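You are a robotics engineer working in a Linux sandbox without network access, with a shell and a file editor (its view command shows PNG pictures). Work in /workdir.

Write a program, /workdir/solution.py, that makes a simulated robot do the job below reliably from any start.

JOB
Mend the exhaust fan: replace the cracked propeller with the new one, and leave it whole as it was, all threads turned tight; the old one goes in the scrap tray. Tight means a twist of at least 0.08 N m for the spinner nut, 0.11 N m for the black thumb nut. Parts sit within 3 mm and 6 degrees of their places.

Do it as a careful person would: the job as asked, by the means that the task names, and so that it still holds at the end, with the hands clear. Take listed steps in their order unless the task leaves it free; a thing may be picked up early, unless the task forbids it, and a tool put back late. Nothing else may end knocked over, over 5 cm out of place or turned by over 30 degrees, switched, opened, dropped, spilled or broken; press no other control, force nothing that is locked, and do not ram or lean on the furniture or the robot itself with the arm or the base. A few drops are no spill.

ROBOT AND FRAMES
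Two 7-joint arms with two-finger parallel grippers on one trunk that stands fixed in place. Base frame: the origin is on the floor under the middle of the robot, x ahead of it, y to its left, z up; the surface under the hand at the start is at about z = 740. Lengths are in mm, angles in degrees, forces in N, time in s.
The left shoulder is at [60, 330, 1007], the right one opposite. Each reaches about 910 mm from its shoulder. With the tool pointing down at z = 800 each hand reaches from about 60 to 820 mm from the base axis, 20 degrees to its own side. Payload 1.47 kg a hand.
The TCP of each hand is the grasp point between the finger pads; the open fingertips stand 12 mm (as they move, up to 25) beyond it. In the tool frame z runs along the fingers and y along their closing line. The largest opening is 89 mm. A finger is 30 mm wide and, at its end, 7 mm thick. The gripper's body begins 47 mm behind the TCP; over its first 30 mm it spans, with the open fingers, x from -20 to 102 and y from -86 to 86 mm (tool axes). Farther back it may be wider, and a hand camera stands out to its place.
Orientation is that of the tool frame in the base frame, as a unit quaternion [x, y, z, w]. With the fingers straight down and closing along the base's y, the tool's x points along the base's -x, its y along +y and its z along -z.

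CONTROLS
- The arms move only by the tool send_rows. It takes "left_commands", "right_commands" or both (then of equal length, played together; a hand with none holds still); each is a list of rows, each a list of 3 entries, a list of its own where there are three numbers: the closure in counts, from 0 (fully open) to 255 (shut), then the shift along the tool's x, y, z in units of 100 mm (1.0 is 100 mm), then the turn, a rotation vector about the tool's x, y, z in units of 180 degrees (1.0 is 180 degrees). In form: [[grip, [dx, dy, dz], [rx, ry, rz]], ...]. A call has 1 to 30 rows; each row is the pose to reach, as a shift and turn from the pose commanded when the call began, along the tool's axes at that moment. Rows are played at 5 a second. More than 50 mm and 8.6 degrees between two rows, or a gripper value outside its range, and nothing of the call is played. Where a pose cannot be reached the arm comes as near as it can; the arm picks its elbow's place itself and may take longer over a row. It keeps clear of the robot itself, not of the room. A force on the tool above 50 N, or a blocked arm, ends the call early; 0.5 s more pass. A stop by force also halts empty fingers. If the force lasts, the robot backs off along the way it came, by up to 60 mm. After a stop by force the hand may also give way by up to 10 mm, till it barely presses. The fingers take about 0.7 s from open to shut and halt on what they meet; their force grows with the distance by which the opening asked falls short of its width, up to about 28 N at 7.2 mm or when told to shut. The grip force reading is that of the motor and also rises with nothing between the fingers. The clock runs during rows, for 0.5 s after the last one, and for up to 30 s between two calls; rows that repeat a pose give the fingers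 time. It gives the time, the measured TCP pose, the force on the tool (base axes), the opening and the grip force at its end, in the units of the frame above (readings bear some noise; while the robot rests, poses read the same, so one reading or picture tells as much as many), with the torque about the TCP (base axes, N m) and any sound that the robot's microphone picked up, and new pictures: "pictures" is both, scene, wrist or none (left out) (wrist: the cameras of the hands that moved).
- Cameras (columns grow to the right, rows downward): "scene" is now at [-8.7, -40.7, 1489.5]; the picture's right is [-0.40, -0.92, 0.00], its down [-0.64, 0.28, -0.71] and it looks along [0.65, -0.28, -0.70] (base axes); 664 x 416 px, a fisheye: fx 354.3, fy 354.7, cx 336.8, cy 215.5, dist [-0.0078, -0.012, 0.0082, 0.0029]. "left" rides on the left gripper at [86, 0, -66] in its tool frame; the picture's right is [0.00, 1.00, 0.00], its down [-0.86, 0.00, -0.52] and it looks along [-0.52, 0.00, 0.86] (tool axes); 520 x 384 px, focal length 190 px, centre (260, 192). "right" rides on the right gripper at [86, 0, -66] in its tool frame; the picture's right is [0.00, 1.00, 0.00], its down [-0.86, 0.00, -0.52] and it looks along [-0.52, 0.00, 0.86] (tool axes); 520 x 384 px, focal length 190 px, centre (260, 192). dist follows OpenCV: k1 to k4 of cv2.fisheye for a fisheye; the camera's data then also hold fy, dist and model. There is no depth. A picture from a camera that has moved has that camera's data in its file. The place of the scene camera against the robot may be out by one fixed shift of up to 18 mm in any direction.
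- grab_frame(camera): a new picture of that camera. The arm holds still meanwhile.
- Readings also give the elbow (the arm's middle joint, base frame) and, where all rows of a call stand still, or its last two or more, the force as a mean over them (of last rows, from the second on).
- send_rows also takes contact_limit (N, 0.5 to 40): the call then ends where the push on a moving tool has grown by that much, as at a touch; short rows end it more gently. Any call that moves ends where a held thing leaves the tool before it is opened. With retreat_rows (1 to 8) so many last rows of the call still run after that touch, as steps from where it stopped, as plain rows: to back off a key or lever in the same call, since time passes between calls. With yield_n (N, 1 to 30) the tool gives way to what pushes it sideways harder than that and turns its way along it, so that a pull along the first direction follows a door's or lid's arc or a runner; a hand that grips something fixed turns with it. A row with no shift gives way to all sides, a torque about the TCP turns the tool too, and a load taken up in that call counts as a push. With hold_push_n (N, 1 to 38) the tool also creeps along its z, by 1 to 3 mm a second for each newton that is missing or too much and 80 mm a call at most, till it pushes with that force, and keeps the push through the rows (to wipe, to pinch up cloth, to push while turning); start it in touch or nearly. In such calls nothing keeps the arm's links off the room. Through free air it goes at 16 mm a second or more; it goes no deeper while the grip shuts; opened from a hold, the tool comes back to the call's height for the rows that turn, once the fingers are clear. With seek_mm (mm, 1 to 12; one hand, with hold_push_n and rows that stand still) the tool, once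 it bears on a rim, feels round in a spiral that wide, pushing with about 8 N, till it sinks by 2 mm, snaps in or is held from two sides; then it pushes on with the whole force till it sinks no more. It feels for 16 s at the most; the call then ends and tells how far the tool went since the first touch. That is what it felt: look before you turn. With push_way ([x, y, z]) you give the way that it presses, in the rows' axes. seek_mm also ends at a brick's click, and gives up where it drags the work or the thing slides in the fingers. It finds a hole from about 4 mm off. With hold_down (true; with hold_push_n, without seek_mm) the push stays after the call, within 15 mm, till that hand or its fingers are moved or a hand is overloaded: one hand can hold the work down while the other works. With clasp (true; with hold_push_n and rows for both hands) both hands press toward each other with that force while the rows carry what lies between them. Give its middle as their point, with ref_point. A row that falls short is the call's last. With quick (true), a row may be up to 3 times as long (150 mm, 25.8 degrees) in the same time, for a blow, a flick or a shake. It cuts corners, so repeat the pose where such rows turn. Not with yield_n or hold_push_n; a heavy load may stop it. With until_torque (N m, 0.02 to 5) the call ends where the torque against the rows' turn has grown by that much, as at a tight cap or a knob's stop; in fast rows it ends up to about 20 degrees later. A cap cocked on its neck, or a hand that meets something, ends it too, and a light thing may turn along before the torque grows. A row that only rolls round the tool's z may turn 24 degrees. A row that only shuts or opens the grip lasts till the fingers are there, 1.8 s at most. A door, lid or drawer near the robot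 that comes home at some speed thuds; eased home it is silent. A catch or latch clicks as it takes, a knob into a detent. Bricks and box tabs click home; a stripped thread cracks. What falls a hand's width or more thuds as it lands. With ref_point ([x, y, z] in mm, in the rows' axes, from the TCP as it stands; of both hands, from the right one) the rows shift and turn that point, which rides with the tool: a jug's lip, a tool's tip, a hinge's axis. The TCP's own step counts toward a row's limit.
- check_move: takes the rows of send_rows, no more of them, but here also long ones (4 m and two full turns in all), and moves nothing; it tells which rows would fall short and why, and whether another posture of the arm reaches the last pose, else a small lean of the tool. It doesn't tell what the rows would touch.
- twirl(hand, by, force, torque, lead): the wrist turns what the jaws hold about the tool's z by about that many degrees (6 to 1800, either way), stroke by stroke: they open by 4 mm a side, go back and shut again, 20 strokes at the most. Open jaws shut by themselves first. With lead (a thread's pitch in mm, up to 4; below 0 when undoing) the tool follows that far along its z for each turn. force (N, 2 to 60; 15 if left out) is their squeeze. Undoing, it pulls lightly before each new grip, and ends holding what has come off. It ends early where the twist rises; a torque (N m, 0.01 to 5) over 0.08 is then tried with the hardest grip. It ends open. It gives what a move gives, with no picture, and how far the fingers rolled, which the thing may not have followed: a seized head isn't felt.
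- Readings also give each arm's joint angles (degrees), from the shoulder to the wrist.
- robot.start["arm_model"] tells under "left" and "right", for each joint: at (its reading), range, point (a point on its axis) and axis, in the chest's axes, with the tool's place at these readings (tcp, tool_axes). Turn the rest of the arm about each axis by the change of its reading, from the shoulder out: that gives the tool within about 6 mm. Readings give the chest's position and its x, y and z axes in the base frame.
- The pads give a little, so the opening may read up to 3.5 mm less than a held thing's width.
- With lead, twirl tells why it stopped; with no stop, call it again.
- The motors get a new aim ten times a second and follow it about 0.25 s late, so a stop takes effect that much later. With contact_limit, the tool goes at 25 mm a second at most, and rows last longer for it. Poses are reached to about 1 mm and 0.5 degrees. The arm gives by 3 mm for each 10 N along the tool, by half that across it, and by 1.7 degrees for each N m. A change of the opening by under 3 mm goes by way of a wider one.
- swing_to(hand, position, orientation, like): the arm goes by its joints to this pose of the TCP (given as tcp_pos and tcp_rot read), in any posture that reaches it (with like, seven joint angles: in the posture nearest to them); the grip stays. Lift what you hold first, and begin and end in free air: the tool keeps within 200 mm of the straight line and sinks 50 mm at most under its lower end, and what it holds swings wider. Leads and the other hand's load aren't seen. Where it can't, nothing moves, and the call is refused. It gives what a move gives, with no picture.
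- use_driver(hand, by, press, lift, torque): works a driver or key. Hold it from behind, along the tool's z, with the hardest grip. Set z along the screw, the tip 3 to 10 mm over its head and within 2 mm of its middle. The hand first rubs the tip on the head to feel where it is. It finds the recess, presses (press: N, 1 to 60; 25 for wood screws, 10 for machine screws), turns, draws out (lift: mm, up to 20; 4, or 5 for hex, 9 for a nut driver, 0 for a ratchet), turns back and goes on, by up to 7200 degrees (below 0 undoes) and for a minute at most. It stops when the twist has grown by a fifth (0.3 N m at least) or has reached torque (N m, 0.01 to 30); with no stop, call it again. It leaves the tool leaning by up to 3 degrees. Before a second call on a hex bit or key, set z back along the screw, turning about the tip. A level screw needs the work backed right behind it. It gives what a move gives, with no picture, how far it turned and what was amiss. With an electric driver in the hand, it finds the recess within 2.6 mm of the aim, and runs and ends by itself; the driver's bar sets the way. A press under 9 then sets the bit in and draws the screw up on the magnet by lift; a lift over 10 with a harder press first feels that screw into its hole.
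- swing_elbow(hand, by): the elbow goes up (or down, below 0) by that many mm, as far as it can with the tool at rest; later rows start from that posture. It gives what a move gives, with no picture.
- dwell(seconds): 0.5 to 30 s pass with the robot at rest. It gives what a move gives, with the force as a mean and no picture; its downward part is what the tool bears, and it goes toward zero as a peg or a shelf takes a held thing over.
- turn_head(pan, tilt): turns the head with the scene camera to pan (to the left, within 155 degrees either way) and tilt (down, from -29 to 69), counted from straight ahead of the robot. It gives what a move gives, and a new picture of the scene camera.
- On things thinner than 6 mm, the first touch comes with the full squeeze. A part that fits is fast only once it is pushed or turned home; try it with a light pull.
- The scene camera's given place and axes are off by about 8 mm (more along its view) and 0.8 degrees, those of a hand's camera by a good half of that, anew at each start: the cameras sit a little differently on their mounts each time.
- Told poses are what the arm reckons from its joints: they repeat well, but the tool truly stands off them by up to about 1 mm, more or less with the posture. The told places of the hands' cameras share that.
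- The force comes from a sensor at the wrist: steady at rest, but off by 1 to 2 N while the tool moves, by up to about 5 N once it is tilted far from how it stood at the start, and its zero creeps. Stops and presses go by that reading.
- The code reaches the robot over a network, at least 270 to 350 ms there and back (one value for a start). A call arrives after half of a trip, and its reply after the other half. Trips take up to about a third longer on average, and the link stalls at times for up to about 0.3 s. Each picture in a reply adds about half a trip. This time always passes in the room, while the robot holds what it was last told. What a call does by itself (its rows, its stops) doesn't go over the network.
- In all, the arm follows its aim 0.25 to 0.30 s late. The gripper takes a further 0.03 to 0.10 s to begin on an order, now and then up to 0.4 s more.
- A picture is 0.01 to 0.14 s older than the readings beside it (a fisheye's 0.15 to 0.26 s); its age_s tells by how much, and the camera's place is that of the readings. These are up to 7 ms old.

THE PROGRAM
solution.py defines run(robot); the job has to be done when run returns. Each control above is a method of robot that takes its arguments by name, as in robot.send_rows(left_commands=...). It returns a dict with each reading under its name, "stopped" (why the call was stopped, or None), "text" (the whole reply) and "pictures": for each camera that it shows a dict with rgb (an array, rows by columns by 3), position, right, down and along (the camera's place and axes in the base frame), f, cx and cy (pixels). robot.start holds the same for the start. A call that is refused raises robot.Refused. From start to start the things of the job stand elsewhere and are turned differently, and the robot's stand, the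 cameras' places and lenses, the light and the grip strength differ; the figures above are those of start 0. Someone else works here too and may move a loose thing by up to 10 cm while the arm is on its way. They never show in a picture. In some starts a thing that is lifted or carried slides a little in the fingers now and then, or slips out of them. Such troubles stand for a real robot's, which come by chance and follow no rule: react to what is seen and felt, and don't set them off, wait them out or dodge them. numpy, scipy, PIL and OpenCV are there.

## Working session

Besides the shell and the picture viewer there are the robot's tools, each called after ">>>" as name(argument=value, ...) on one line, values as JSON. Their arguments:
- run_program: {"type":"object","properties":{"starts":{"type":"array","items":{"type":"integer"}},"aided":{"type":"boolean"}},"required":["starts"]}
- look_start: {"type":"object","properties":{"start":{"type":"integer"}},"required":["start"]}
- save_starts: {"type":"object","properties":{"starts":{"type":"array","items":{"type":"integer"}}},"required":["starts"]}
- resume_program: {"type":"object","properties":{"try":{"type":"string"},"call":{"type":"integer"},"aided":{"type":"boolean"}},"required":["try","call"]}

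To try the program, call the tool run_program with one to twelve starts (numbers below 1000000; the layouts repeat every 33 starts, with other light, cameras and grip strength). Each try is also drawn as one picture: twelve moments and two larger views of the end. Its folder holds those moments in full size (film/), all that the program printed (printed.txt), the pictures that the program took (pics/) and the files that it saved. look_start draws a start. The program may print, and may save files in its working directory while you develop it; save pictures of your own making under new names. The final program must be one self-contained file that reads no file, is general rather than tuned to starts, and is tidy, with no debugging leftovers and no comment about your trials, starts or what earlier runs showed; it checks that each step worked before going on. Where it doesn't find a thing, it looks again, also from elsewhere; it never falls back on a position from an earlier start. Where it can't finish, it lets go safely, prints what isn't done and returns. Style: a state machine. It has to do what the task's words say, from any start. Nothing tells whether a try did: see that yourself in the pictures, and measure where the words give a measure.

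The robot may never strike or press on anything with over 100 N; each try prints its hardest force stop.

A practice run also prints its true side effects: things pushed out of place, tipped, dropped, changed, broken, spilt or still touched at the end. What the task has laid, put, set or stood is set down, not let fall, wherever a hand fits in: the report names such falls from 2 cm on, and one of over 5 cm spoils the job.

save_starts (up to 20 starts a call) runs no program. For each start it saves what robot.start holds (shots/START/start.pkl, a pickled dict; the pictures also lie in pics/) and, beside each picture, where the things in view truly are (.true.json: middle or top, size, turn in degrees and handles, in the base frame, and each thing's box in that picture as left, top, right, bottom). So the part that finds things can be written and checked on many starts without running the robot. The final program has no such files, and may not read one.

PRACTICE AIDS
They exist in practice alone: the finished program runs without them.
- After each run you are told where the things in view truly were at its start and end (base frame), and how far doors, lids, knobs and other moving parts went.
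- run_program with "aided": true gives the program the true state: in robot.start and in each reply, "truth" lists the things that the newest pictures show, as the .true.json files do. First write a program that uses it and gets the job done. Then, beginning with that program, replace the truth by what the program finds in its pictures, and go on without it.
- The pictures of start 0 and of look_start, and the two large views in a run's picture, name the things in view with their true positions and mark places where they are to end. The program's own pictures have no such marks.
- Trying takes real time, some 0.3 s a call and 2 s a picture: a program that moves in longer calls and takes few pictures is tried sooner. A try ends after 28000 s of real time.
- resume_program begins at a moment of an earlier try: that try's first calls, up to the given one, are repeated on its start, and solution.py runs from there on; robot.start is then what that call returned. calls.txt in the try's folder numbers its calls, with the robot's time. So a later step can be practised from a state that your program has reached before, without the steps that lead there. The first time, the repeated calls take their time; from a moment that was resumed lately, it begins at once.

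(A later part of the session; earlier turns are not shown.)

View /workdir/v/a.png

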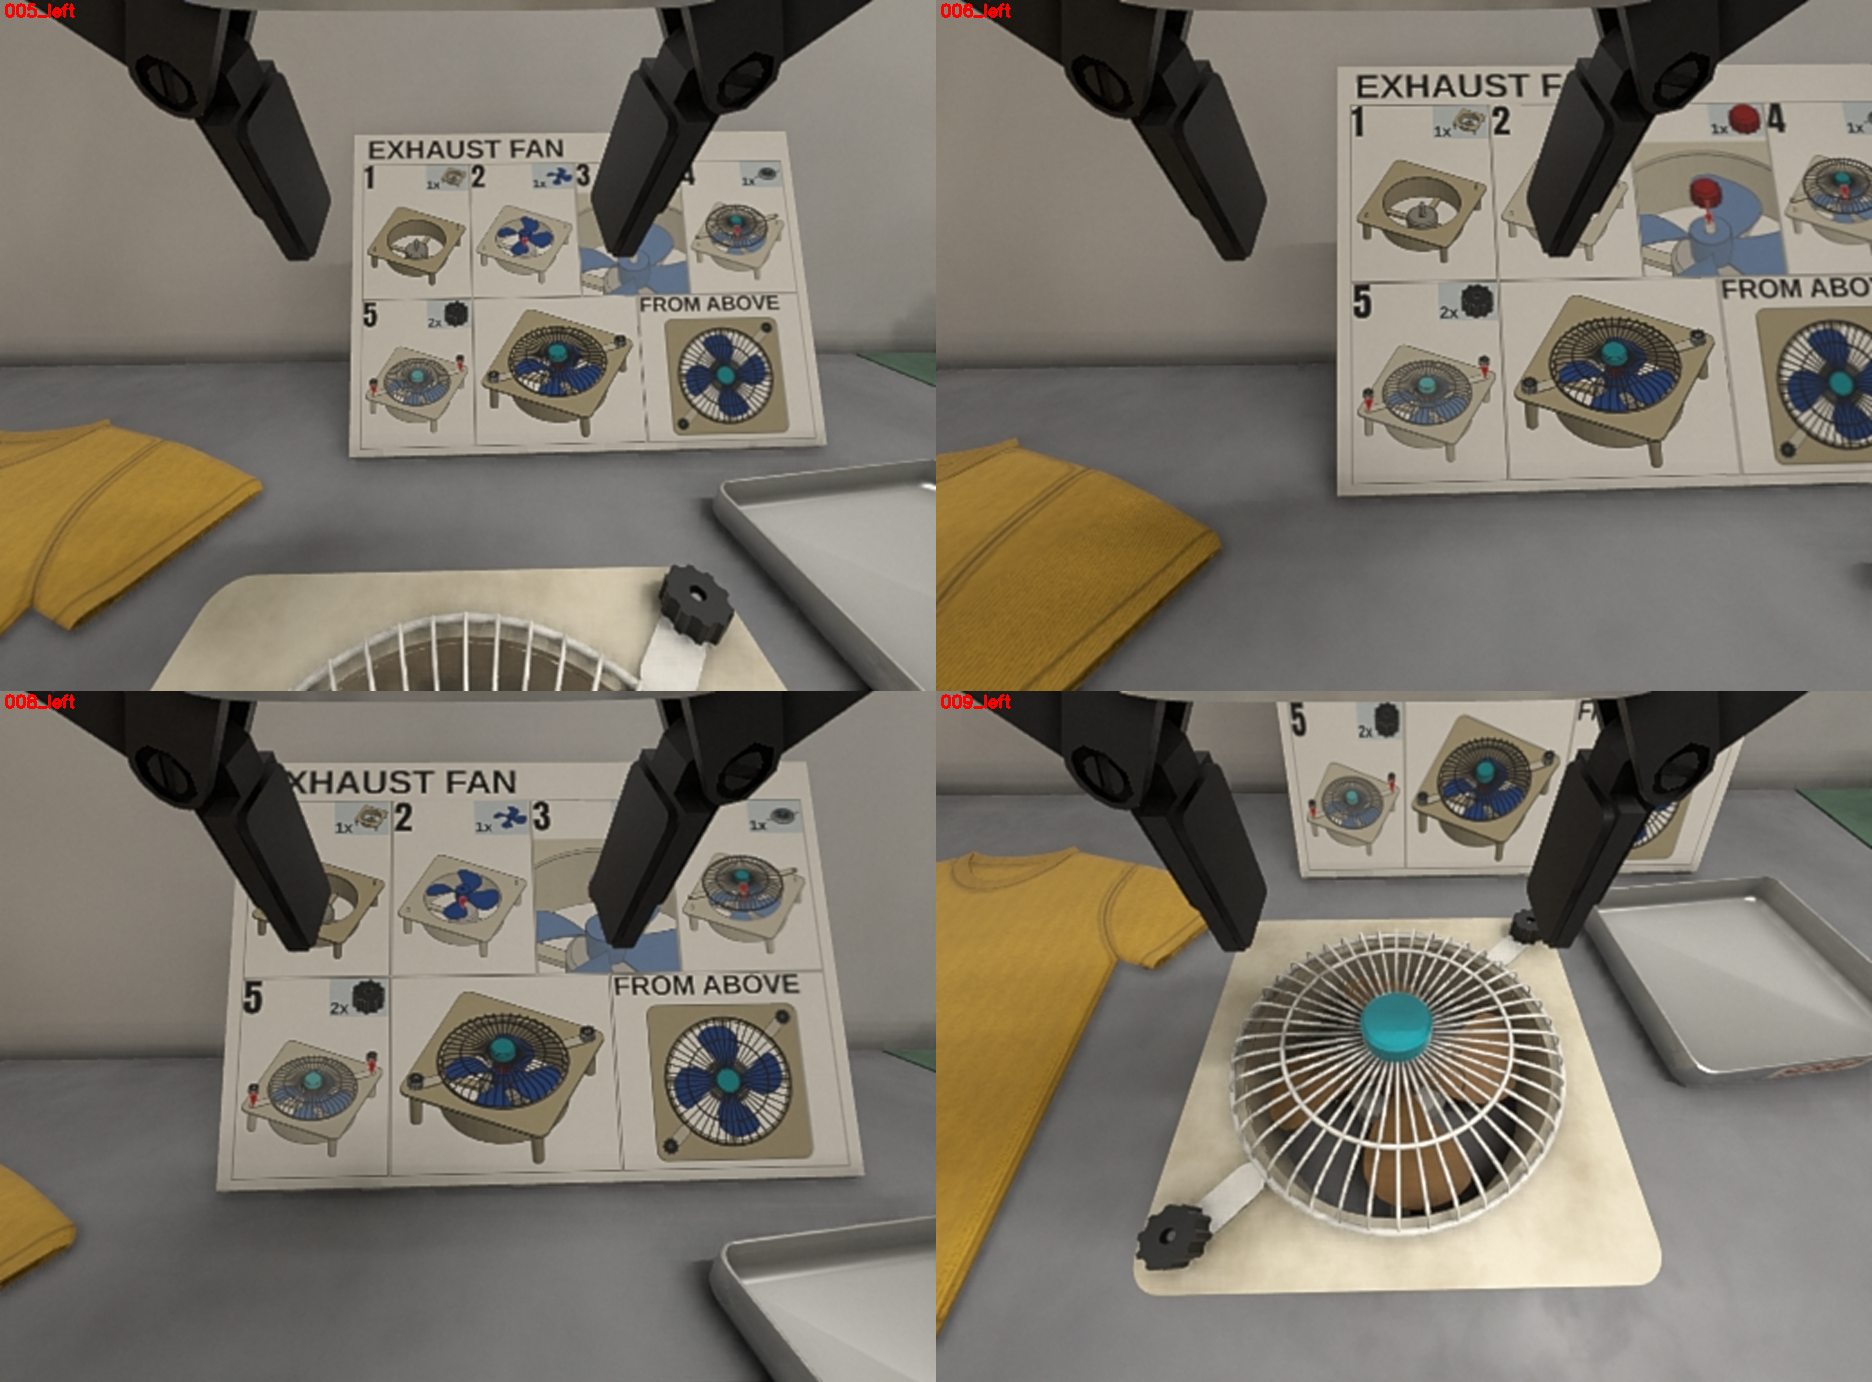

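View /workdir/v/b.png

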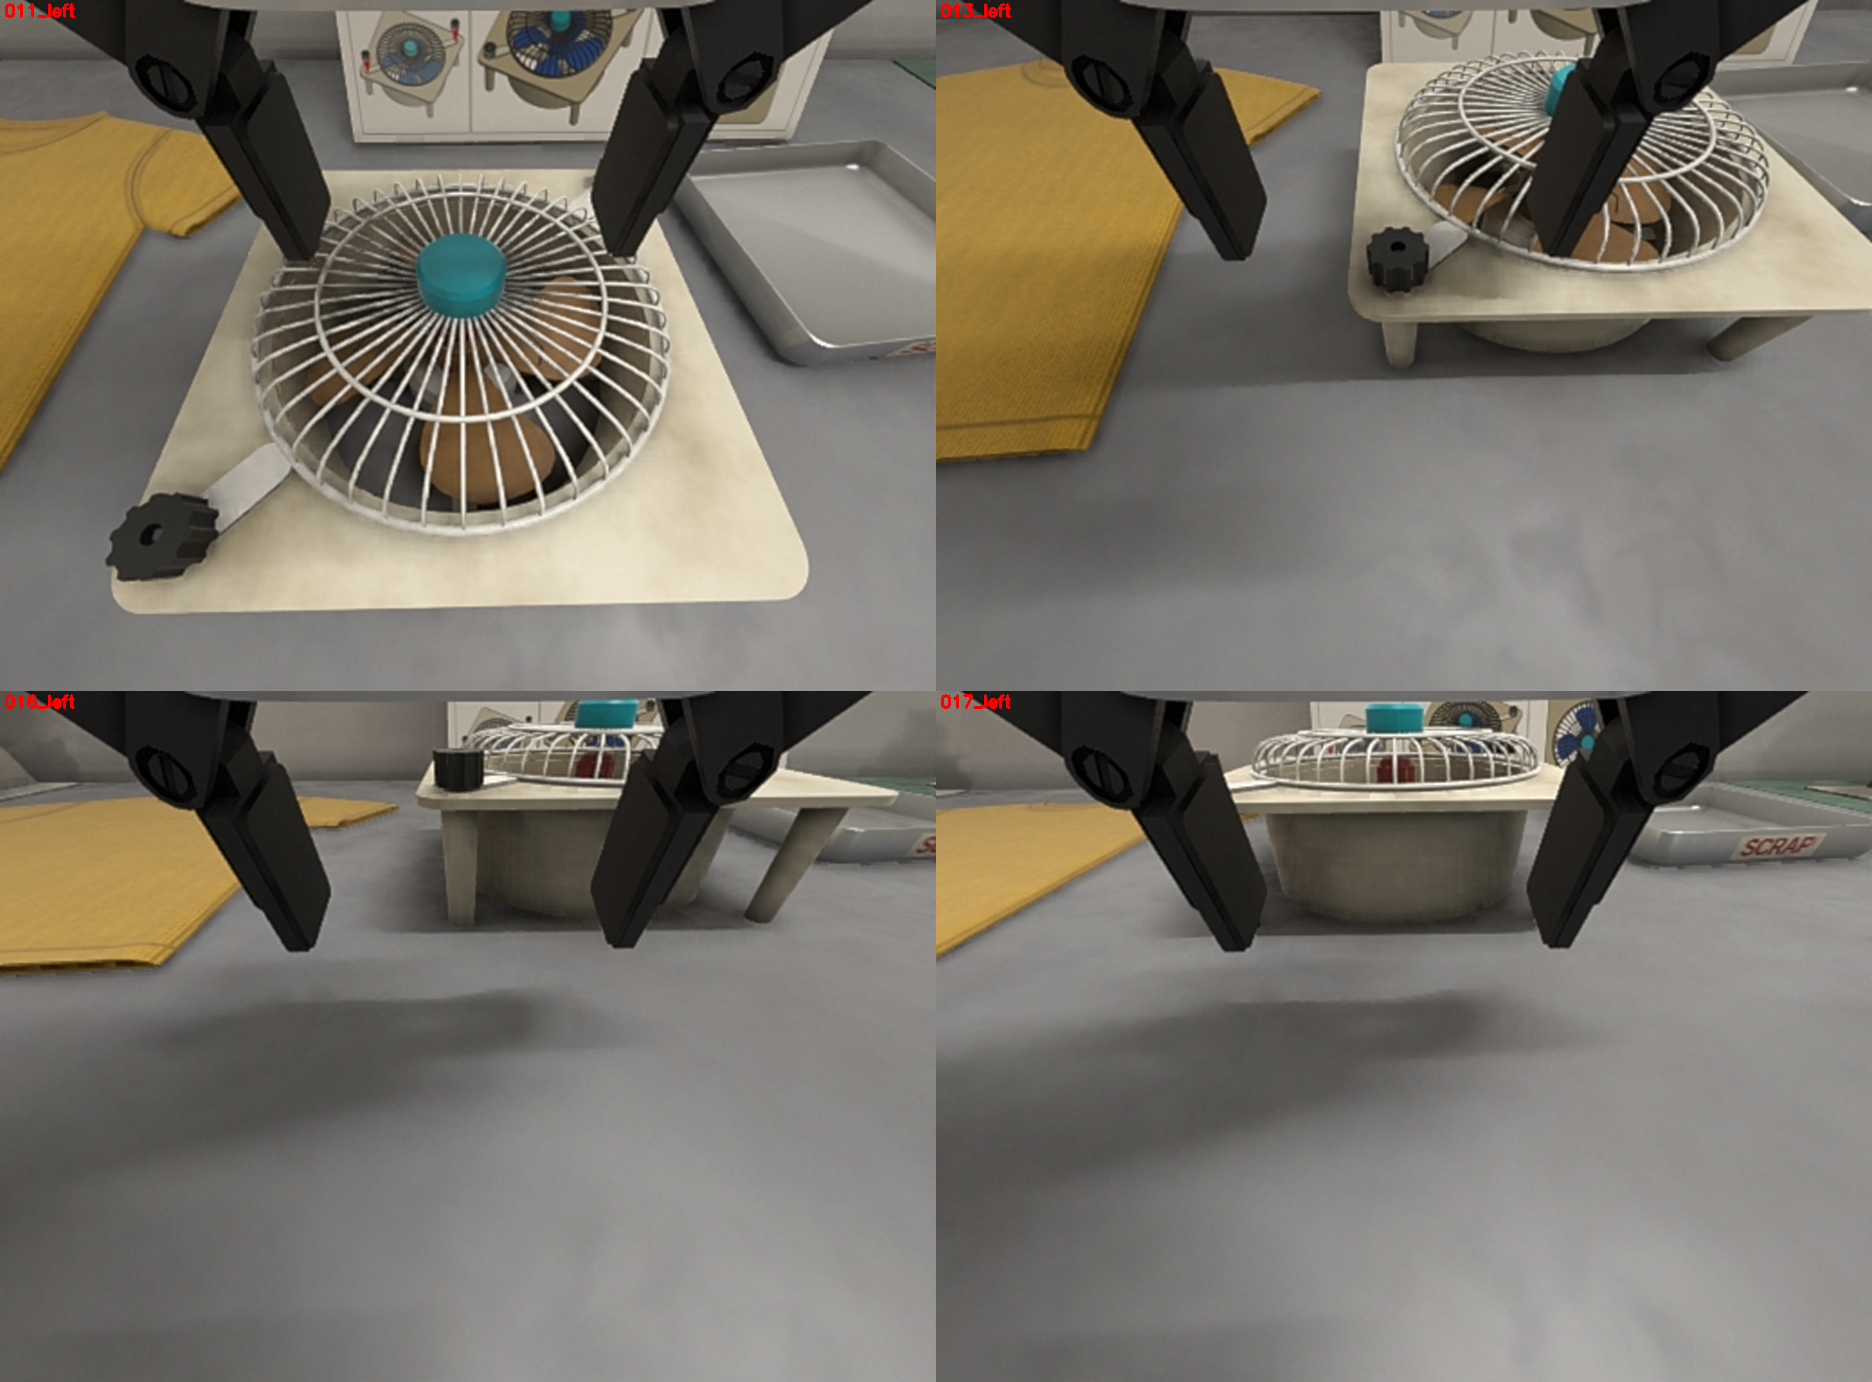

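View /workdir/v/c.png

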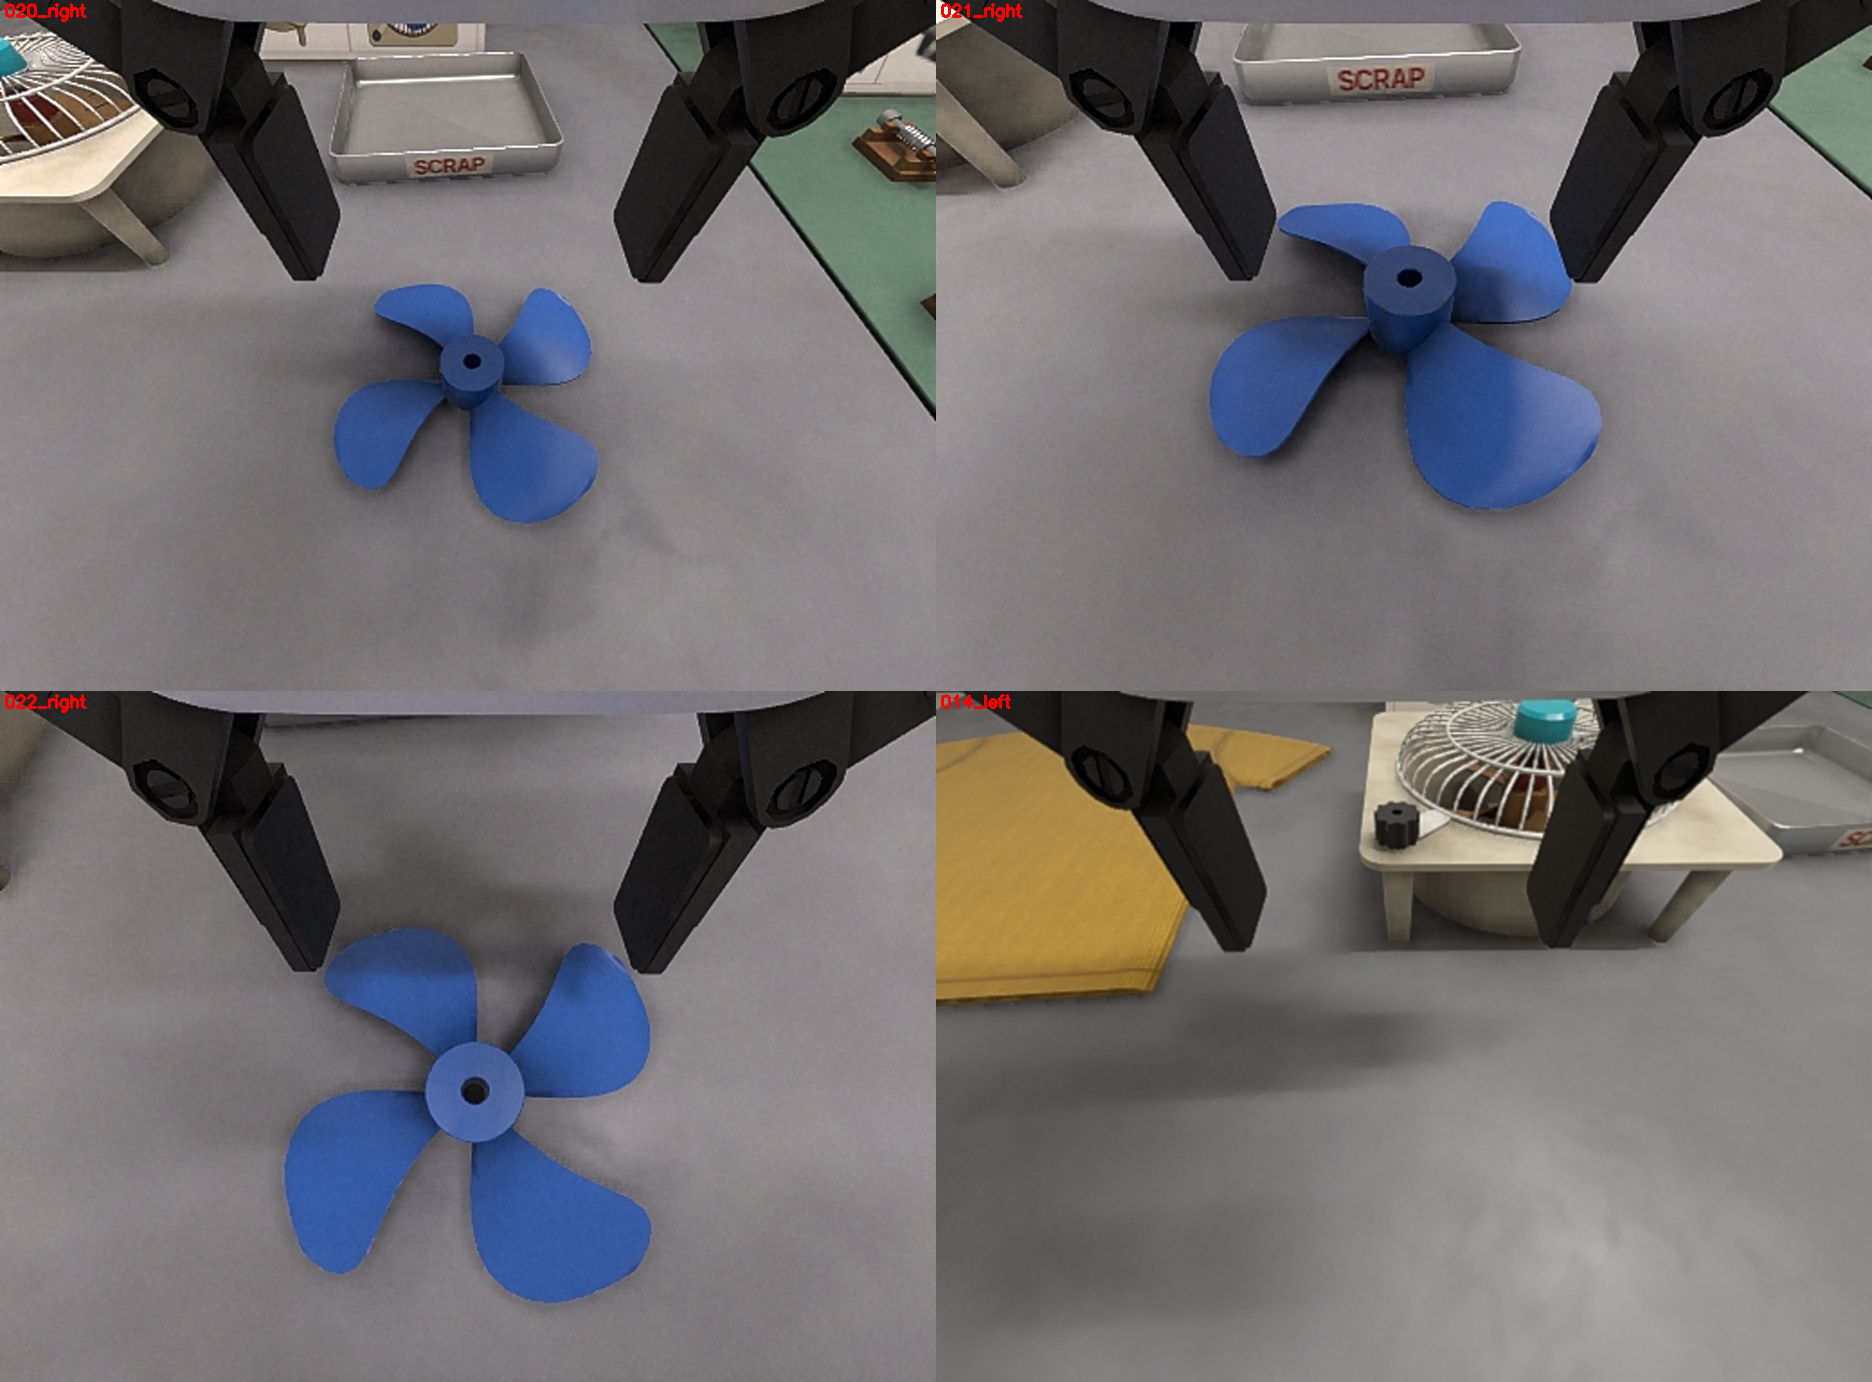

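```bash
cd /workdir; cat > lib0.py <<'E'
import numpy as np, cv2, math
from scipy.spatial.transform import Rotation as Rot
DOWN=Rot.from_quat([0,1,0,0])
def down(yaw=0,pitch=0,roll=0):
    return Rot.from_euler('z',yaw,degrees=True)*Rot.from_euler('y',pitch,degrees=True)*Rot.from_euler('x',roll,degrees=True)*DOWN
def yawof(R):
    y=R.apply([0,1,0]); return math.degrees(math.atan2(-y[0],y[1]))
class Bot:
    def __init__(s,robot):
        s.r=robot; s.last=robot.start; s.grip={'left':0,'right':0}
        s.cmd={h:s.pose(h) for h in s.grip}
    def pose(s,h):
        return np.array(s.last[h+'_tcp_pos'],float),Rot.from_quat(s.last[h+'_tcp_rot'])
    def upd(s,r):
        s.last=dict(s.last); s.last.update(r); return r
    def say(s,tag,h,r):
        p1,R1=s.pose(h)
        known=('clock','left_','right_','chest','head')
        extra=[l for l in r['text'].split('\n') if not l.startswith(known) and 'joints allow' not in l]
        print(f"{tag} {h} t={r['clock']} p={p1.tolist()} yaw={yawof(R1):.1f} F={r[h+'_wrist_force']} T={r[h+'_wrist_torque']} w={r[h+'_gripper_width']} g={r[h+'_grasp_force']} J7={r[h+'_joint angles'][6]} {extra if extra else ''}")
    def truth(s,r,*names):
        for t in r.get('truth',[]):
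            if any(n in t['name'] for n in names): print('    ',t['name'],t.get('centre'),t.get('yaw'),t.get('tilt'))
    def move(s,h,p=None,R=None,grip=None,step=40,astep=8,hold=0,**kw):
        p0,R0=s.cmd[h]
        if R is None: R=R0
        if p is None: p=p0
        p=np.array(p,float)
        if grip is not None: s.grip[h]=grip
        d=R0.inv().apply(p-p0); rv=(R0.inv()*R).as_rotvec()
        n=max(1,math.ceil(np.linalg.norm(d)/step),math.ceil(np.degrees(np.linalg.norm(rv))/astep))
        if n+hold>30:
            k=(30-hold)/n*0.9
            kw2=dict(kw); kw2.pop('pictures',None)
            s.move(h,p0+R0.apply(d*k),R0*Rot.from_rotvec(rv*k),step=step,astep=astep,**kw2)
            return s.move(h,p,R,step=step,astep=astep,hold=hold,**kw)
        rows=[[s.grip[h],(d*i/n/100).tolist(),(rv*i/n/np.pi).tolist()] for i in range(1,n+1)]
        rows+= [rows[-1]]*hold
        r=s.upd(s.r.send_rows(**{h+'_commands':rows},**kw))
        p1,R1=s.pose(h)
        s.cmd[h]=(p,R) if not (r['stopped'] or 'hold_push_n' in kw or 'yield_n' in kw) else (p1,R1)
        s.say(f"move err={np.round(p1-p,1).tolist()} a={np.degrees((R1.inv()*R).magnitude()):.2f}",h,r)
        return r
    def rel(s,h,d,**kw):
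        return s.move(h,s.cmd[h][0]+np.array(d,float),**kw)
    def twirl(s,h,**kw):
        r=s.upd(s.r.twirl(hand=h,**kw)); s.cmd[h]=s.pose(h); s.say(f'twirl {kw}',h,r); return r
    def dwell(s,h,t=0.5):
        r=s.upd(s.r.dwell(seconds=t)); s.say('dwell',h,r); return r
    def look(s,h,*names):
        r=s.r.grab_frame(camera=h); s.truth(r,*names); return r
E
cat > ex2.py <<'E'
def run(robot):
    b=Bot(robot)
    T={t['name']:t for t in robot.start['truth']}
    c=np.array(T['exhaust fan']['centre'])
    for h,y in (('left',4),('right',4)):
        p0,R0=b.pose(h)
        for x in (700,736):
            d=R0.inv().apply(np.array([x,y,830])-p0)
            print(robot.check_move(**{h+'_commands':[[0,(d/100).tolist(),[0,0,0]]]})['text'])
    b.move('right',[380,-330,1050],down())
    b.move('left',[400,150,790],down(-30))
    for g in (0,100,150,170,190,255):
        b.move('left',[400,150,775],grip=g,hold=3)
        b.move('left',[400,150,740],step=2,contact_limit=3)
        b.dwell('left')
        b.rel('left',[0,0,15])
    b.move('left',[400,150,880],grip=150)
    b.move('left',[c[0]-86,c[1]+86,880],down(-45))
    b.move('left',[c[0]-86,c[1]+86,830],step=10,contact_limit=5,pictures='wrist')
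    r=b.twirl('left',by=-180,lead=-1.0)
    print(r['text']); print(r.keys())
    b.look('left','thumb','exhaust')
    r=b.twirl('left',by=-360,lead=-1.0)
    b.look('left','thumb','exhaust')
    r=b.twirl('left',by=-1800,lead=-1.0)
    b.look('left','thumb','exhaust')
E
cat lib0.py ex2.py > solution.py
```

```text
(no output)
```

>>> run_program(starts=[0], aided=true)

```text
start 0: the program ran to its end; ended at 162 s after 39 calls; force stops 0; side effects: none; picture: runs/004_start0/film.png
truly, at the start (base frame, mm): new propeller middle [419.0, -167.0, 753.0], turned -67.0 degrees; small wire guard middle [600.0, 140.0, 817.0], turned -90.0 degrees; spinner nut middle [600.0, 140.0, 801.0], turned -90.0 degrees; black thumb nut middle [514.0, 226.0, 810.0], turned -90.0 degrees; black thumb nut middle [686.0, 54.0, 810.0], turned -90.0 degrees; cracked propeller middle [600.0, 140.0, 780.0], turned -90.0 degrees; scrap top [703.0, -138.0, 744.0], turned -84.0 degrees; exhaust fan middle [600.0, 140.0, 776.0], turned -90.0 degrees
truly, at the end (base frame, mm): new propeller middle [419.0, -167.0, 753.0], turned -67.0 degrees; small wire guard middle [600.0, 140.0, 817.0], turned -90.0 degrees; spinner nut middle [600.0, 140.0, 801.0], turned -90.0 degrees; black thumb nut middle [514.0, 226.0, 813.0], turned -91.0 degrees; black thumb nut middle [686.0, 54.0, 810.0], turned -90.0 degrees; cracked propeller middle [600.0, 140.0, 780.0], turned -90.0 degrees; scrap top [703.0, -138.0, 744.0], turned -84.0 degrees; exhaust fan middle [600.0, 140.0, 776.0], turned -90.0 degrees; red cross screwdriver middle [450.0, -484.0, 811.0], turned -90.0 degrees; tool block middle [450.0, -485.0, 763.0], turned -90.0 degrees; yellow t-shirt middle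 [686.0, 550.0, 742.0], its own corners (two of the hem, then the upper outer ends) [[443.0, 700.0, 742.0], [467.0, 368.0, 742.0], [818.0, 307.0, 743.0], [783.0, 810.0, 743.0]], the middle of its top edge [889.0, 565.0, 742.0], 100% lying open; pinion spindle middle [450.0, -580.0, 779.0], turned -90.0 degrees; worm gear middle [540.0, -540.0, 745.0], turned -92.0 degrees; scrap tray middle [703.0, -138.0, 752.0], turned -84.0 degrees; parts block middle [450.0, -615.0, 750.0], turned -90.0 degrees; large spur gear middle [450.0, -640.0, 774.0], turned -90.0 degrees
.8 g=0.0 J7=-174.0 
move err=[-1.0, 0.0, -0.1] a=0.51 left t=53.6 p=[513.0, 226.0, 829.9] yaw=-44.6 F=[-0.1, -0.2, 0.1] T=[0.03, -0.02, 0.0] w=36.8 g=0.1 J7=-171.4 
twirl {'by': -180, 'lead': -1.0} left t=65.0 p=[514.2, 225.6, 830.7] yaw=135.3 F=[0.1, -0.1, 0.1] T=[0.01, 0.02, -0.01] w=31.3 g=0.0 J7=-10.0 ['fingers rolled: -180.0', 'strokes: 2']
clock: 65.0
left_tcp_pos: [514.2, 225.6, 830.7]
left_tcp_rot: [0.925, -0.38, 0.0, 0.0]
left_wrist_force: [0.1, -0.1, 0.1]
left_mean force: [0.09, -0.13, -0.04]
left_wrist_torque: [0.01, 0.02, -0.01]
left_gripper_width: 31.3
left_grasp_force: 0.0
left_joint angles: [131.3, -23.9, -116.3, 126.7, -30.1, 46.3, -10.0]
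left_elbow: [188.1, 404.0, 1265.0]
right_tcp_pos: [379.7, -330.0, 1049.9]
right_tcp_rot: [0.0, 1.0, 0.0, 0.0]
right_wrist_force: [-0.1, 0.0, 0.2]
right_mean force: [-0.13, 0.13, 0.2]
right_wrist_torque: [0.0, -0.02, 0.0]
right_gripper_width: 88.8
right_grasp_force: 0.1
right_joint angles: [34.8, -35.7, -25.9, 131.6, -14.9, 81.6, -164.5]
right_elbow: [-35.8, -425.1, 1272.0]
chest position: [0.0, -0.1, 1007.0]
chest axes: [[1.0, 0.0, 0.0], [0.0, 1.0, 0.0], [0.0, 0.0, 1.0]]
head pan, tilt: [-23.5, 44.7]
fingers rolled: -180.0
strokes: 2
dict_keys(['stopped', 'text', 'clock', 'left_tcp_pos', 'left_tcp_rot', 'left_wrist_force', 'left_mean force', 'left_wrist_torque', 'left_gripper_width', 'left_grasp_force', 'left_joint angles', 'left_elbow', 'right_tcp_pos', 'right_tcp_rot', 'right_wrist_force', 'right_mean force', 'right_wrist_torque', 'right_gripper_width', 'right_grasp_force', 'right_joint angles', 'right_elbow', 'chest position', 'chest axes', 'head pan, tilt', 'fingers rolled', 'strokes', 'truth', 'pictures'])
     black thumb nut [514.0, 226.0, 810.0] 90.0 0
     black thumb nut [686.0, 54.0, 810.0] -90.0 0
     exhaust fan [600.0, 140.0, 776.0] -90.0 0
twirl {'by': -360, 'lead': -1.0} left t=89.9 p=[513.4, 226.2, 831.6] yaw=-44.6 F=[-0.1, -0.1, 0.0] T=[0.02, -0.02, 0.0] w=31.3 g=0.0 J7=162.4 ['fingers rolled: -360.0', 'strokes: 3']
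     black thumb nut [514.0, 226.0, 811.0] 90.0 0
     black thumb nut [686.0, 54.0, 810.0] -90.0 0
     exhaust fan [600.0, 140.0, 776.0] -90.0 0
twirl {'by': -1800, 'lead': -1.0} left t=161.4 p=[514.3, 225.7, 834.5] yaw=-45.2 F=[-0.1, 0.1, 0.1] T=[-0.01, -0.02, 0.0] w=31.3 g=0.1 J7=165.5 ['fingers rolled: -900.0', 'strokes: 6']
     black thumb nut [514.0, 226.0, 813.0] -91.0 0
     black thumb nut [686.0, 54.0, 810.0] -90.0 0
     exhaust fan [600.0, 140.0, 776.0] -90.0 0
```

```bash
cd /workdir; head -40 runs/004_start0/printed.txt | cut -c1-260; tail -8 runs/004_start0/calls.txt; ls runs/004_start0/pics/*.png
```

```text
every row is in reach
left hand would fall short: row 1 (row 1: the arm is stretched; short by 39.0 mm and 0.0 degrees; no clear posture reaches the last pose from here; it does with the tool turned by [0.0, -30.0, 0.0] degrees about the base axes)
every row is in reach
right hand would fall short: row 1 (row 1: the arm is stretched; short by 45.0 mm and 0.0 degrees; no clear posture reaches the last pose from here; it does with the tool turned by [21.0, -21.0, 0.0] degrees about the base axes)
move err=[-0.3, -0.1, -0.1] a=0.11 right t=3.7 p=[379.7, -330.1, 1049.9] yaw=-0.0 F=[-0.6, 0.3, 0.0] T=[-0.04, -0.09, 0.0] w=88.8 g=0.0 J7=-164.5 
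move err=[-1.2, -0.1, -0.1] a=0.42 left t=7.2 p=[398.8, 149.9, 789.9] yaw=-30.3 F=[-0.5, 0.5, 0.0] T=[-0.08, -0.08, -0.01] w=88.8 g=0.0 J7=-139.8 
move err=[0.1, -0.2, 0.3] a=0.17 left t=8.9 p=[400.1, 149.8, 775.3] yaw=-30.1 F=[-0.1, 0.0, 0.0] T=[0.0, -0.02, -0.01] w=88.8 g=0.0 J7=-138.4 
move err=[0.4, 0.1, 12.2] a=0.13 left t=12.5 p=[400.4, 150.1, 752.2] yaw=-30.1 F=[-0.1, 0.4, 0.8] T=[-0.04, -0.01, -0.01] w=88.8 g=0.2 J7=-136.3 ["stopped in row 14 (left hand): the force on the tool changed by as much as was asked; the commanded pose now lies
dwell left t=13.9 p=[400.4, 150.0, 752.3] yaw=-30.1 F=[0.1, 0.2, 0.5] T=[-0.02, -0.01, 0.0] w=88.8 g=0.0 J7=-136.2 
move err=[-1.2, -0.1, -0.5] a=0.16 left t=15.0 p=[399.2, 150.0, 766.7] yaw=-30.1 F=[-0.3, 0.2, 0.1] T=[-0.03, -0.04, -0.01] w=88.8 g=0.1 J7=-137.6 
move err=[-0.2, -0.1, 0.0] a=0.11 left t=16.7 p=[399.8, 149.9, 775.0] yaw=-30.1 F=[-0.1, 0.0, -0.2] T=[0.01, -0.02, 0.0] w=54.0 g=0.1 J7=-138.3 
move err=[-0.4, -0.1, 22.1] a=0.11 left t=19.3 p=[399.6, 149.9, 762.1] yaw=-30.1 F=[0.0, 0.4, 0.7] T=[-0.02, -0.01, -0.01] w=54.0 g=0.1 J7=-137.1 ["stopped in row 9 (left hand): the force on the tool changed by as much as was asked; the commanded pose now lies
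dwell left t=20.6 p=[399.5, 149.9, 762.1] yaw=-30.1 F=[0.2, 0.0, 0.4] T=[-0.02, -0.02, 0.01] w=54.0 g=0.0 J7=-137.1 
move err=[-0.6, 0.4, -0.1] a=0.00 left t=21.7 p=[399.0, 150.3, 777.0] yaw=-30.1 F=[0.1, 0.1, -0.2] T=[-0.01, 0.0, -0.01] w=54.0 g=0.0 J7=-138.4 
move err=[0.2, -0.5, -0.2] a=0.11 left t=23.4 p=[400.2, 149.5, 774.8] yaw=-30.1 F=[0.1, 0.1, -0.2] T=[-0.02, 0.01, -0.01] w=36.8 g=0.1 J7=-138.3 
move err=[0.1, -0.5, 24.6] a=0.18 left t=25.8 p=[400.1, 149.5, 764.6] yaw=-30.3 F=[-0.1, 0.2, 0.6] T=[-0.01, -0.05, 0.0] w=36.8 g=0.0 J7=-137.4 ["stopped in row 8 (left hand): the force on the tool changed by as much as was asked; the commanded pose now lies o
dwell left t=27.2 p=[400.0, 149.6, 764.6] yaw=-30.1 F=[-0.1, -0.2, 0.3] T=[-0.01, -0.03, 0.0] w=36.8 g=0.2 J7=-137.3 
move err=[-0.4, 0.9, -0.5] a=0.18 left t=28.3 p=[399.7, 150.4, 779.1] yaw=-30.1 F=[-0.1, 0.1, 0.0] T=[-0.01, -0.02, -0.01] w=36.8 g=0.1 J7=-138.7 
move err=[-0.2, 0.1, -0.2] a=0.14 left t=30.0 p=[399.8, 150.1, 774.8] yaw=-30.1 F=[0.0, 0.1, 0.0] T=[-0.01, -0.01, 0.0] w=30.0 g=0.0 J7=-138.3 
move err=[-0.2, 0.4, 24.7] a=0.14 left t=32.2 p=[399.8, 150.4, 764.7] yaw=-30.1 F=[-0.1, 0.2, 0.7] T=[0.0, -0.02, 0.01] w=30.0 g=0.1 J7=-137.5 ["stopped in row 7 (left hand): the force on the tool changed by as much as was asked; the commanded pose now lies on
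dwell left t=33.6 p=[399.8, 150.4, 764.7] yaw=-30.1 F=[0.1, -0.1, 0.4] T=[0.01, -0.01, 0.0] w=30.0 g=0.0 J7=-137.4 
move err=[-0.1, 0.5, 0.1] a=0.18 left t=34.7 p=[399.7, 150.9, 779.8] yaw=-30.3 F=[0.0, 0.1, 0.0] T=[-0.03, -0.01, 0.0] w=30.0 g=0.1 J7=-138.8 
move err=[-0.4, 0.2, 0.2] a=0.00 left t=36.4 p=[399.6, 150.2, 775.2] yaw=-30.1 F=[-0.1, 0.0, 0.1] T=[0.0, -0.02, 0.0] w=22.9 g=0.0 J7=-138.3 
move err=[-0.3, 0.1, 25.1] a=0.00 left t=38.6 p=[399.7, 150.1, 765.1] yaw=-30.1 F=[0.0, 0.1, 0.1] T=[-0.01, -0.02, -0.01] w=22.9 g=0.0 J7=-137.4 ["stopped in row 7 (left hand): the force on the tool changed by as much as was asked; the commanded pose now lies 
dwell left t=40.0 p=[399.7, 150.2, 765.1] yaw=-30.1 F=[-0.1, 0.1, -0.1] T=[-0.02, -0.01, -0.01] w=22.9 g=0.0 J7=-137.4 
move err=[0.0, 0.3, -0.5] a=0.00 left t=41.1 p=[399.7, 150.4, 779.6] yaw=-30.1 F=[-0.1, 0.0, 0.1] T=[0.0, -0.02, -0.01] w=22.9 g=0.0 J7=-138.7 
move err=[0.5, -0.3, 0.5] a=0.00 left t=42.8 p=[400.5, 149.7, 775.5] yaw=-30.1 F=[-0.2, 0.0, 0.1] T=[0.0, -0.02, -0.01] w=0.0 g=22.5 J7=-138.4 
move err=[0.7, 0.2, 24.4] a=0.00 left t=45.1 p=[400.7, 150.2, 764.4] yaw=-30.1 F=[-0.1, 0.1, 0.1] T=[-0.01, -0.02, 0.0] w=0.0 g=22.9 J7=-137.4 ["stopped in row 8 (left hand): the force on the tool changed by as much as was asked; the commanded pose now lies on
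dwell left t=46.5 p=[400.7, 150.2, 764.3] yaw=-30.1 F=[-0.1, -0.1, 0.2] T=[0.01, -0.02, 0.01] w=0.0 g=22.5 J7=-137.4 
move err=[-0.7, 0.1, 0.0] a=0.11 left t=47.6 p=[400.0, 150.3, 779.4] yaw=-30.1 F=[-0.1, -0.3, 0.3] T=[0.04, -0.01, 0.0] w=0.0 g=23.1 J7=-138.7 
move err=[-1.1, -0.1, 0.3] a=0.29 left t=49.1 p=[398.9, 149.9, 880.3] yaw=-30.3 F=[-0.2, -0.1, 0.2] T=[0.02, -0.02, -0.01] w=36.8 g=0.0 J7=-145.0 
move err=[-0.1, 0.6, -0.3] a=0.49 left t=50.8 p=[513.9, 226.6, 879.7] yaw=-44.7 F=[0.0, -0.2, -0.1] T=[0.03, -0.01, -0.01] w=36.8 g=0.0 J7=-174.0 
move err=[-1.0, 0.0, -0.1] a=0.51 left t=53.6 p=[513.0, 226.0, 829.9] yaw=-44.6 F=[-0.1, -0.2, 0.1] T=[0.03, -0.02, 0.0] w=36.8 g=0.1 J7=-171.4 
twirl {'by': -180, 'lead': -1.0} left t=65.0 p=[514.2, 225.6, 830.7] yaw=135.3 F=[0.1, -0.1, 0.1] T=[0.01, 0.02, -0.01] w=31.3 g=0.0 J7=-10.0 ['fingers rolled: -180.0', 'strokes: 2']
clock: 65.0
left_tcp_pos: [514.2, 225.6, 830.7]
left_tcp_rot: [0.925, -0.38, 0.0, 0.0]
left_wrist_force: [0.1, -0.1, 0.1]
left_mean force: [0.09, -0.13, -0.04]
left_wrist_torque: [0.01, 0.02, -0.01]
32 50.8 s send_rows
33 53.6 s send_rows
34 65.0 s twirl
35 65.4 s grab_frame
36 89.9 s twirl
37 90.2 s grab_frame
38 161.4 s twirl
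39 161.8 s grab_frame
runs/004_start0/pics/000_left.png
runs/004_start0/pics/000_right.png
runs/004_start0/pics/000_scene.png
runs/004_start0/pics/041_left.png
runs/004_start0/pics/044_left.png
runs/004_start0/pics/047_left.png
runs/004_start0/pics/050_left.png
```

```bash
cd /workdir; grep -m1 "stopped in row" runs/004_start0/printed.txt; cat > ex3.py <<'E'
def run(robot):
    b=Bot(robot)
    b.grip['left']=165
    for i in range(5):
        r=b.twirl('left',by=-720,lead=-0.8)
        b.look('left','thumb')
        if r['left_gripper_width']<26: break
    print(r['text'])
    b.grip['left']=255
    b.rel('left',[0,0,25],step=5,pictures='both')
    b.look('left','thumb')
E
cat lib0.py ex3.py > solution.py
```

```text
move err=[0.4, 0.1, 12.2] a=0.13 left t=12.5 p=[400.4, 150.1, 752.2] yaw=-30.1 F=[-0.1, 0.4, 0.8] T=[-0.04, -0.01, -0.01] w=88.8 g=0.2 J7=-136.3 ["stopped in row 14 (left hand): the force on the tool changed by as much as was asked; the commanded pose now lies on the row's line, as far along as the tool got"]
```

>>> resume_program(try="004_start0", call=38, aided=true)

```text
start 0: the program ran to its end; ended at 244 s after 6 calls; force stops 0; side effects: vf nut0 is still touched; picture: runs/005_start0/film.png
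truly, at the start (base frame, mm): new propeller middle [419.0, -167.0, 753.0], turned -67.0 degrees; small wire guard middle [600.0, 140.0, 817.0], turned -90.0 degrees; spinner nut middle [600.0, 140.0, 801.0], turned -90.0 degrees; black thumb nut middle [514.0, 226.0, 810.0], turned -90.0 degrees; black thumb nut middle [686.0, 54.0, 810.0], turned -90.0 degrees; cracked propeller middle [600.0, 140.0, 780.0], turned -90.0 degrees; scrap top [703.0, -138.0, 744.0], turned -84.0 degrees; exhaust fan middle [600.0, 140.0, 776.0], turned -90.0 degrees
truly, at the end (base frame, mm): new propeller middle [419.0, -167.0, 753.0], turned -67.0 degrees; small wire guard middle [600.0, 140.0, 817.0], turned -90.0 degrees; spinner nut middle [600.0, 140.0, 801.0], turned -90.0 degrees; black thumb nut middle [514.0, 226.0, 845.0], turned 79.0 degrees; black thumb nut middle [686.0, 54.0, 810.0], turned -90.0 degrees; cracked propeller middle [600.0, 140.0, 780.0], turned -90.0 degrees; scrap top [703.0, -138.0, 744.0], turned -84.0 degrees; exhaust fan middle [600.0, 140.0, 776.0], turned -90.0 degrees; red cross screwdriver middle [450.0, -484.0, 811.0], turned -90.0 degrees; tool block middle [450.0, -485.0, 763.0], turned -90.0 degrees; pinion spindle middle [450.0, -580.0, 779.0], turned -90.0 degrees; yellow t-shirt middle [686.0, 550.0, 742.0], its own corners (two of the hem, then the upper outer ends) [[443.0, 700.0, 742.0], [467.0, 368.0, 742.0], [818.0, 307.0, 743.0], [783.0, 810.0, 743.0]], the middle of its top edge [889.0, 565.0, 742.0], 100% lying open; worm gear middle [540.0, -540.0, 745.0], turned -92.0 degrees; parts block middle [450.0, -615.0, 750.0], turned -90.0 degrees; large spur gear middle [450.0, -640.0, 774.0], turned -90.0 degrees; scrap tray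 middle [703.0, -138.0, 752.0], turned -84.0 degrees
twirl {'by': -720, 'lead': -0.8} left t=230.6 p=[514.3, 225.7, 836.5] yaw=134.6 F=[-0.5, -0.3, 0.1] T=[0.03, -0.07, 0.01] w=31.3 g=0.1 J7=6.7 ['fingers rolled: -720.0', 'strokes: 6']
     black thumb nut [514.0, 226.0, 815.0] -91.0 0
     black thumb nut [686.0, 54.0, 810.0] -90.0 0
twirl {'by': -720, 'lead': -0.8} left t=240.3 p=[513.5, 226.4, 841.2] yaw=-55.5 F=[-0.5, -0.2, -0.1] T=[0.02, -0.08, 0.02] w=19.9 g=27.9 J7=155.6 ['fingers rolled: -170.0', 'strokes: 2', 'stopped: it has come off its thread and is still held']
     black thumb nut [514.0, 226.0, 820.0] 79.0 2
     black thumb nut [686.0, 54.0, 810.0] -90.0 0
clock: 240.3
left_tcp_pos: [513.5, 226.4, 841.2]
left_tcp_rot: [0.466, 0.885, 0.01, 0.001]
left_wrist_force: [-0.5, -0.2, -0.1]
left_wrist_torque: [0.02, -0.08, 0.02]
left_gripper_width: 19.9
left_grasp_force: 27.9
left_joint angles: [134.3, -18.6, -119.5, 127.3, -24.4, 45.5, 155.6]
left_elbow: [175.1, 382.0, 1276.0]
right_tcp_pos: [379.7, -330.0, 1049.9]
right_tcp_rot: [0.0, 1.0, 0.0, 0.0]
right_wrist_force: [0.1, 0.5, -0.3]
right_wrist_torque: [-0.07, 0.02, 0.0]
right_gripper_width: 88.8
right_grasp_force: 0.0
right_joint angles: [34.8, -35.7, -25.9, 131.6, -14.9, 81.6, -164.5]
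right_elbow: [-35.9, -425.0, 1272.1]
chest position: [0.0, -0.1, 1007.0]
chest axes: [[1.0, 0.0, 0.0], [0.0, 1.0, 0.0], [0.0, 0.0, 1.0]]
head pan, tilt: [-23.5, 44.7]
fingers rolled: -170.0
strokes: 2
stopped: it has come off its thread and is still held
move err=[-0.2, -0.2, 0.6] a=0.11 left t=242.9 p=[513.3, 226.2, 866.8] yaw=-55.5 F=[-0.5, -0.1, -0.1] T=[0.01, -0.08, 0.01] w=19.9 g=27.5 J7=152.1 
     black thumb nut [514.0, 226.0, 845.0] 79.0 2
     black thumb nut [686.0, 54.0, 810.0] -90.0 0
```

```bash
cd /workdir; ls runs
```

```text
003_start0
004_start0
005_start0
```

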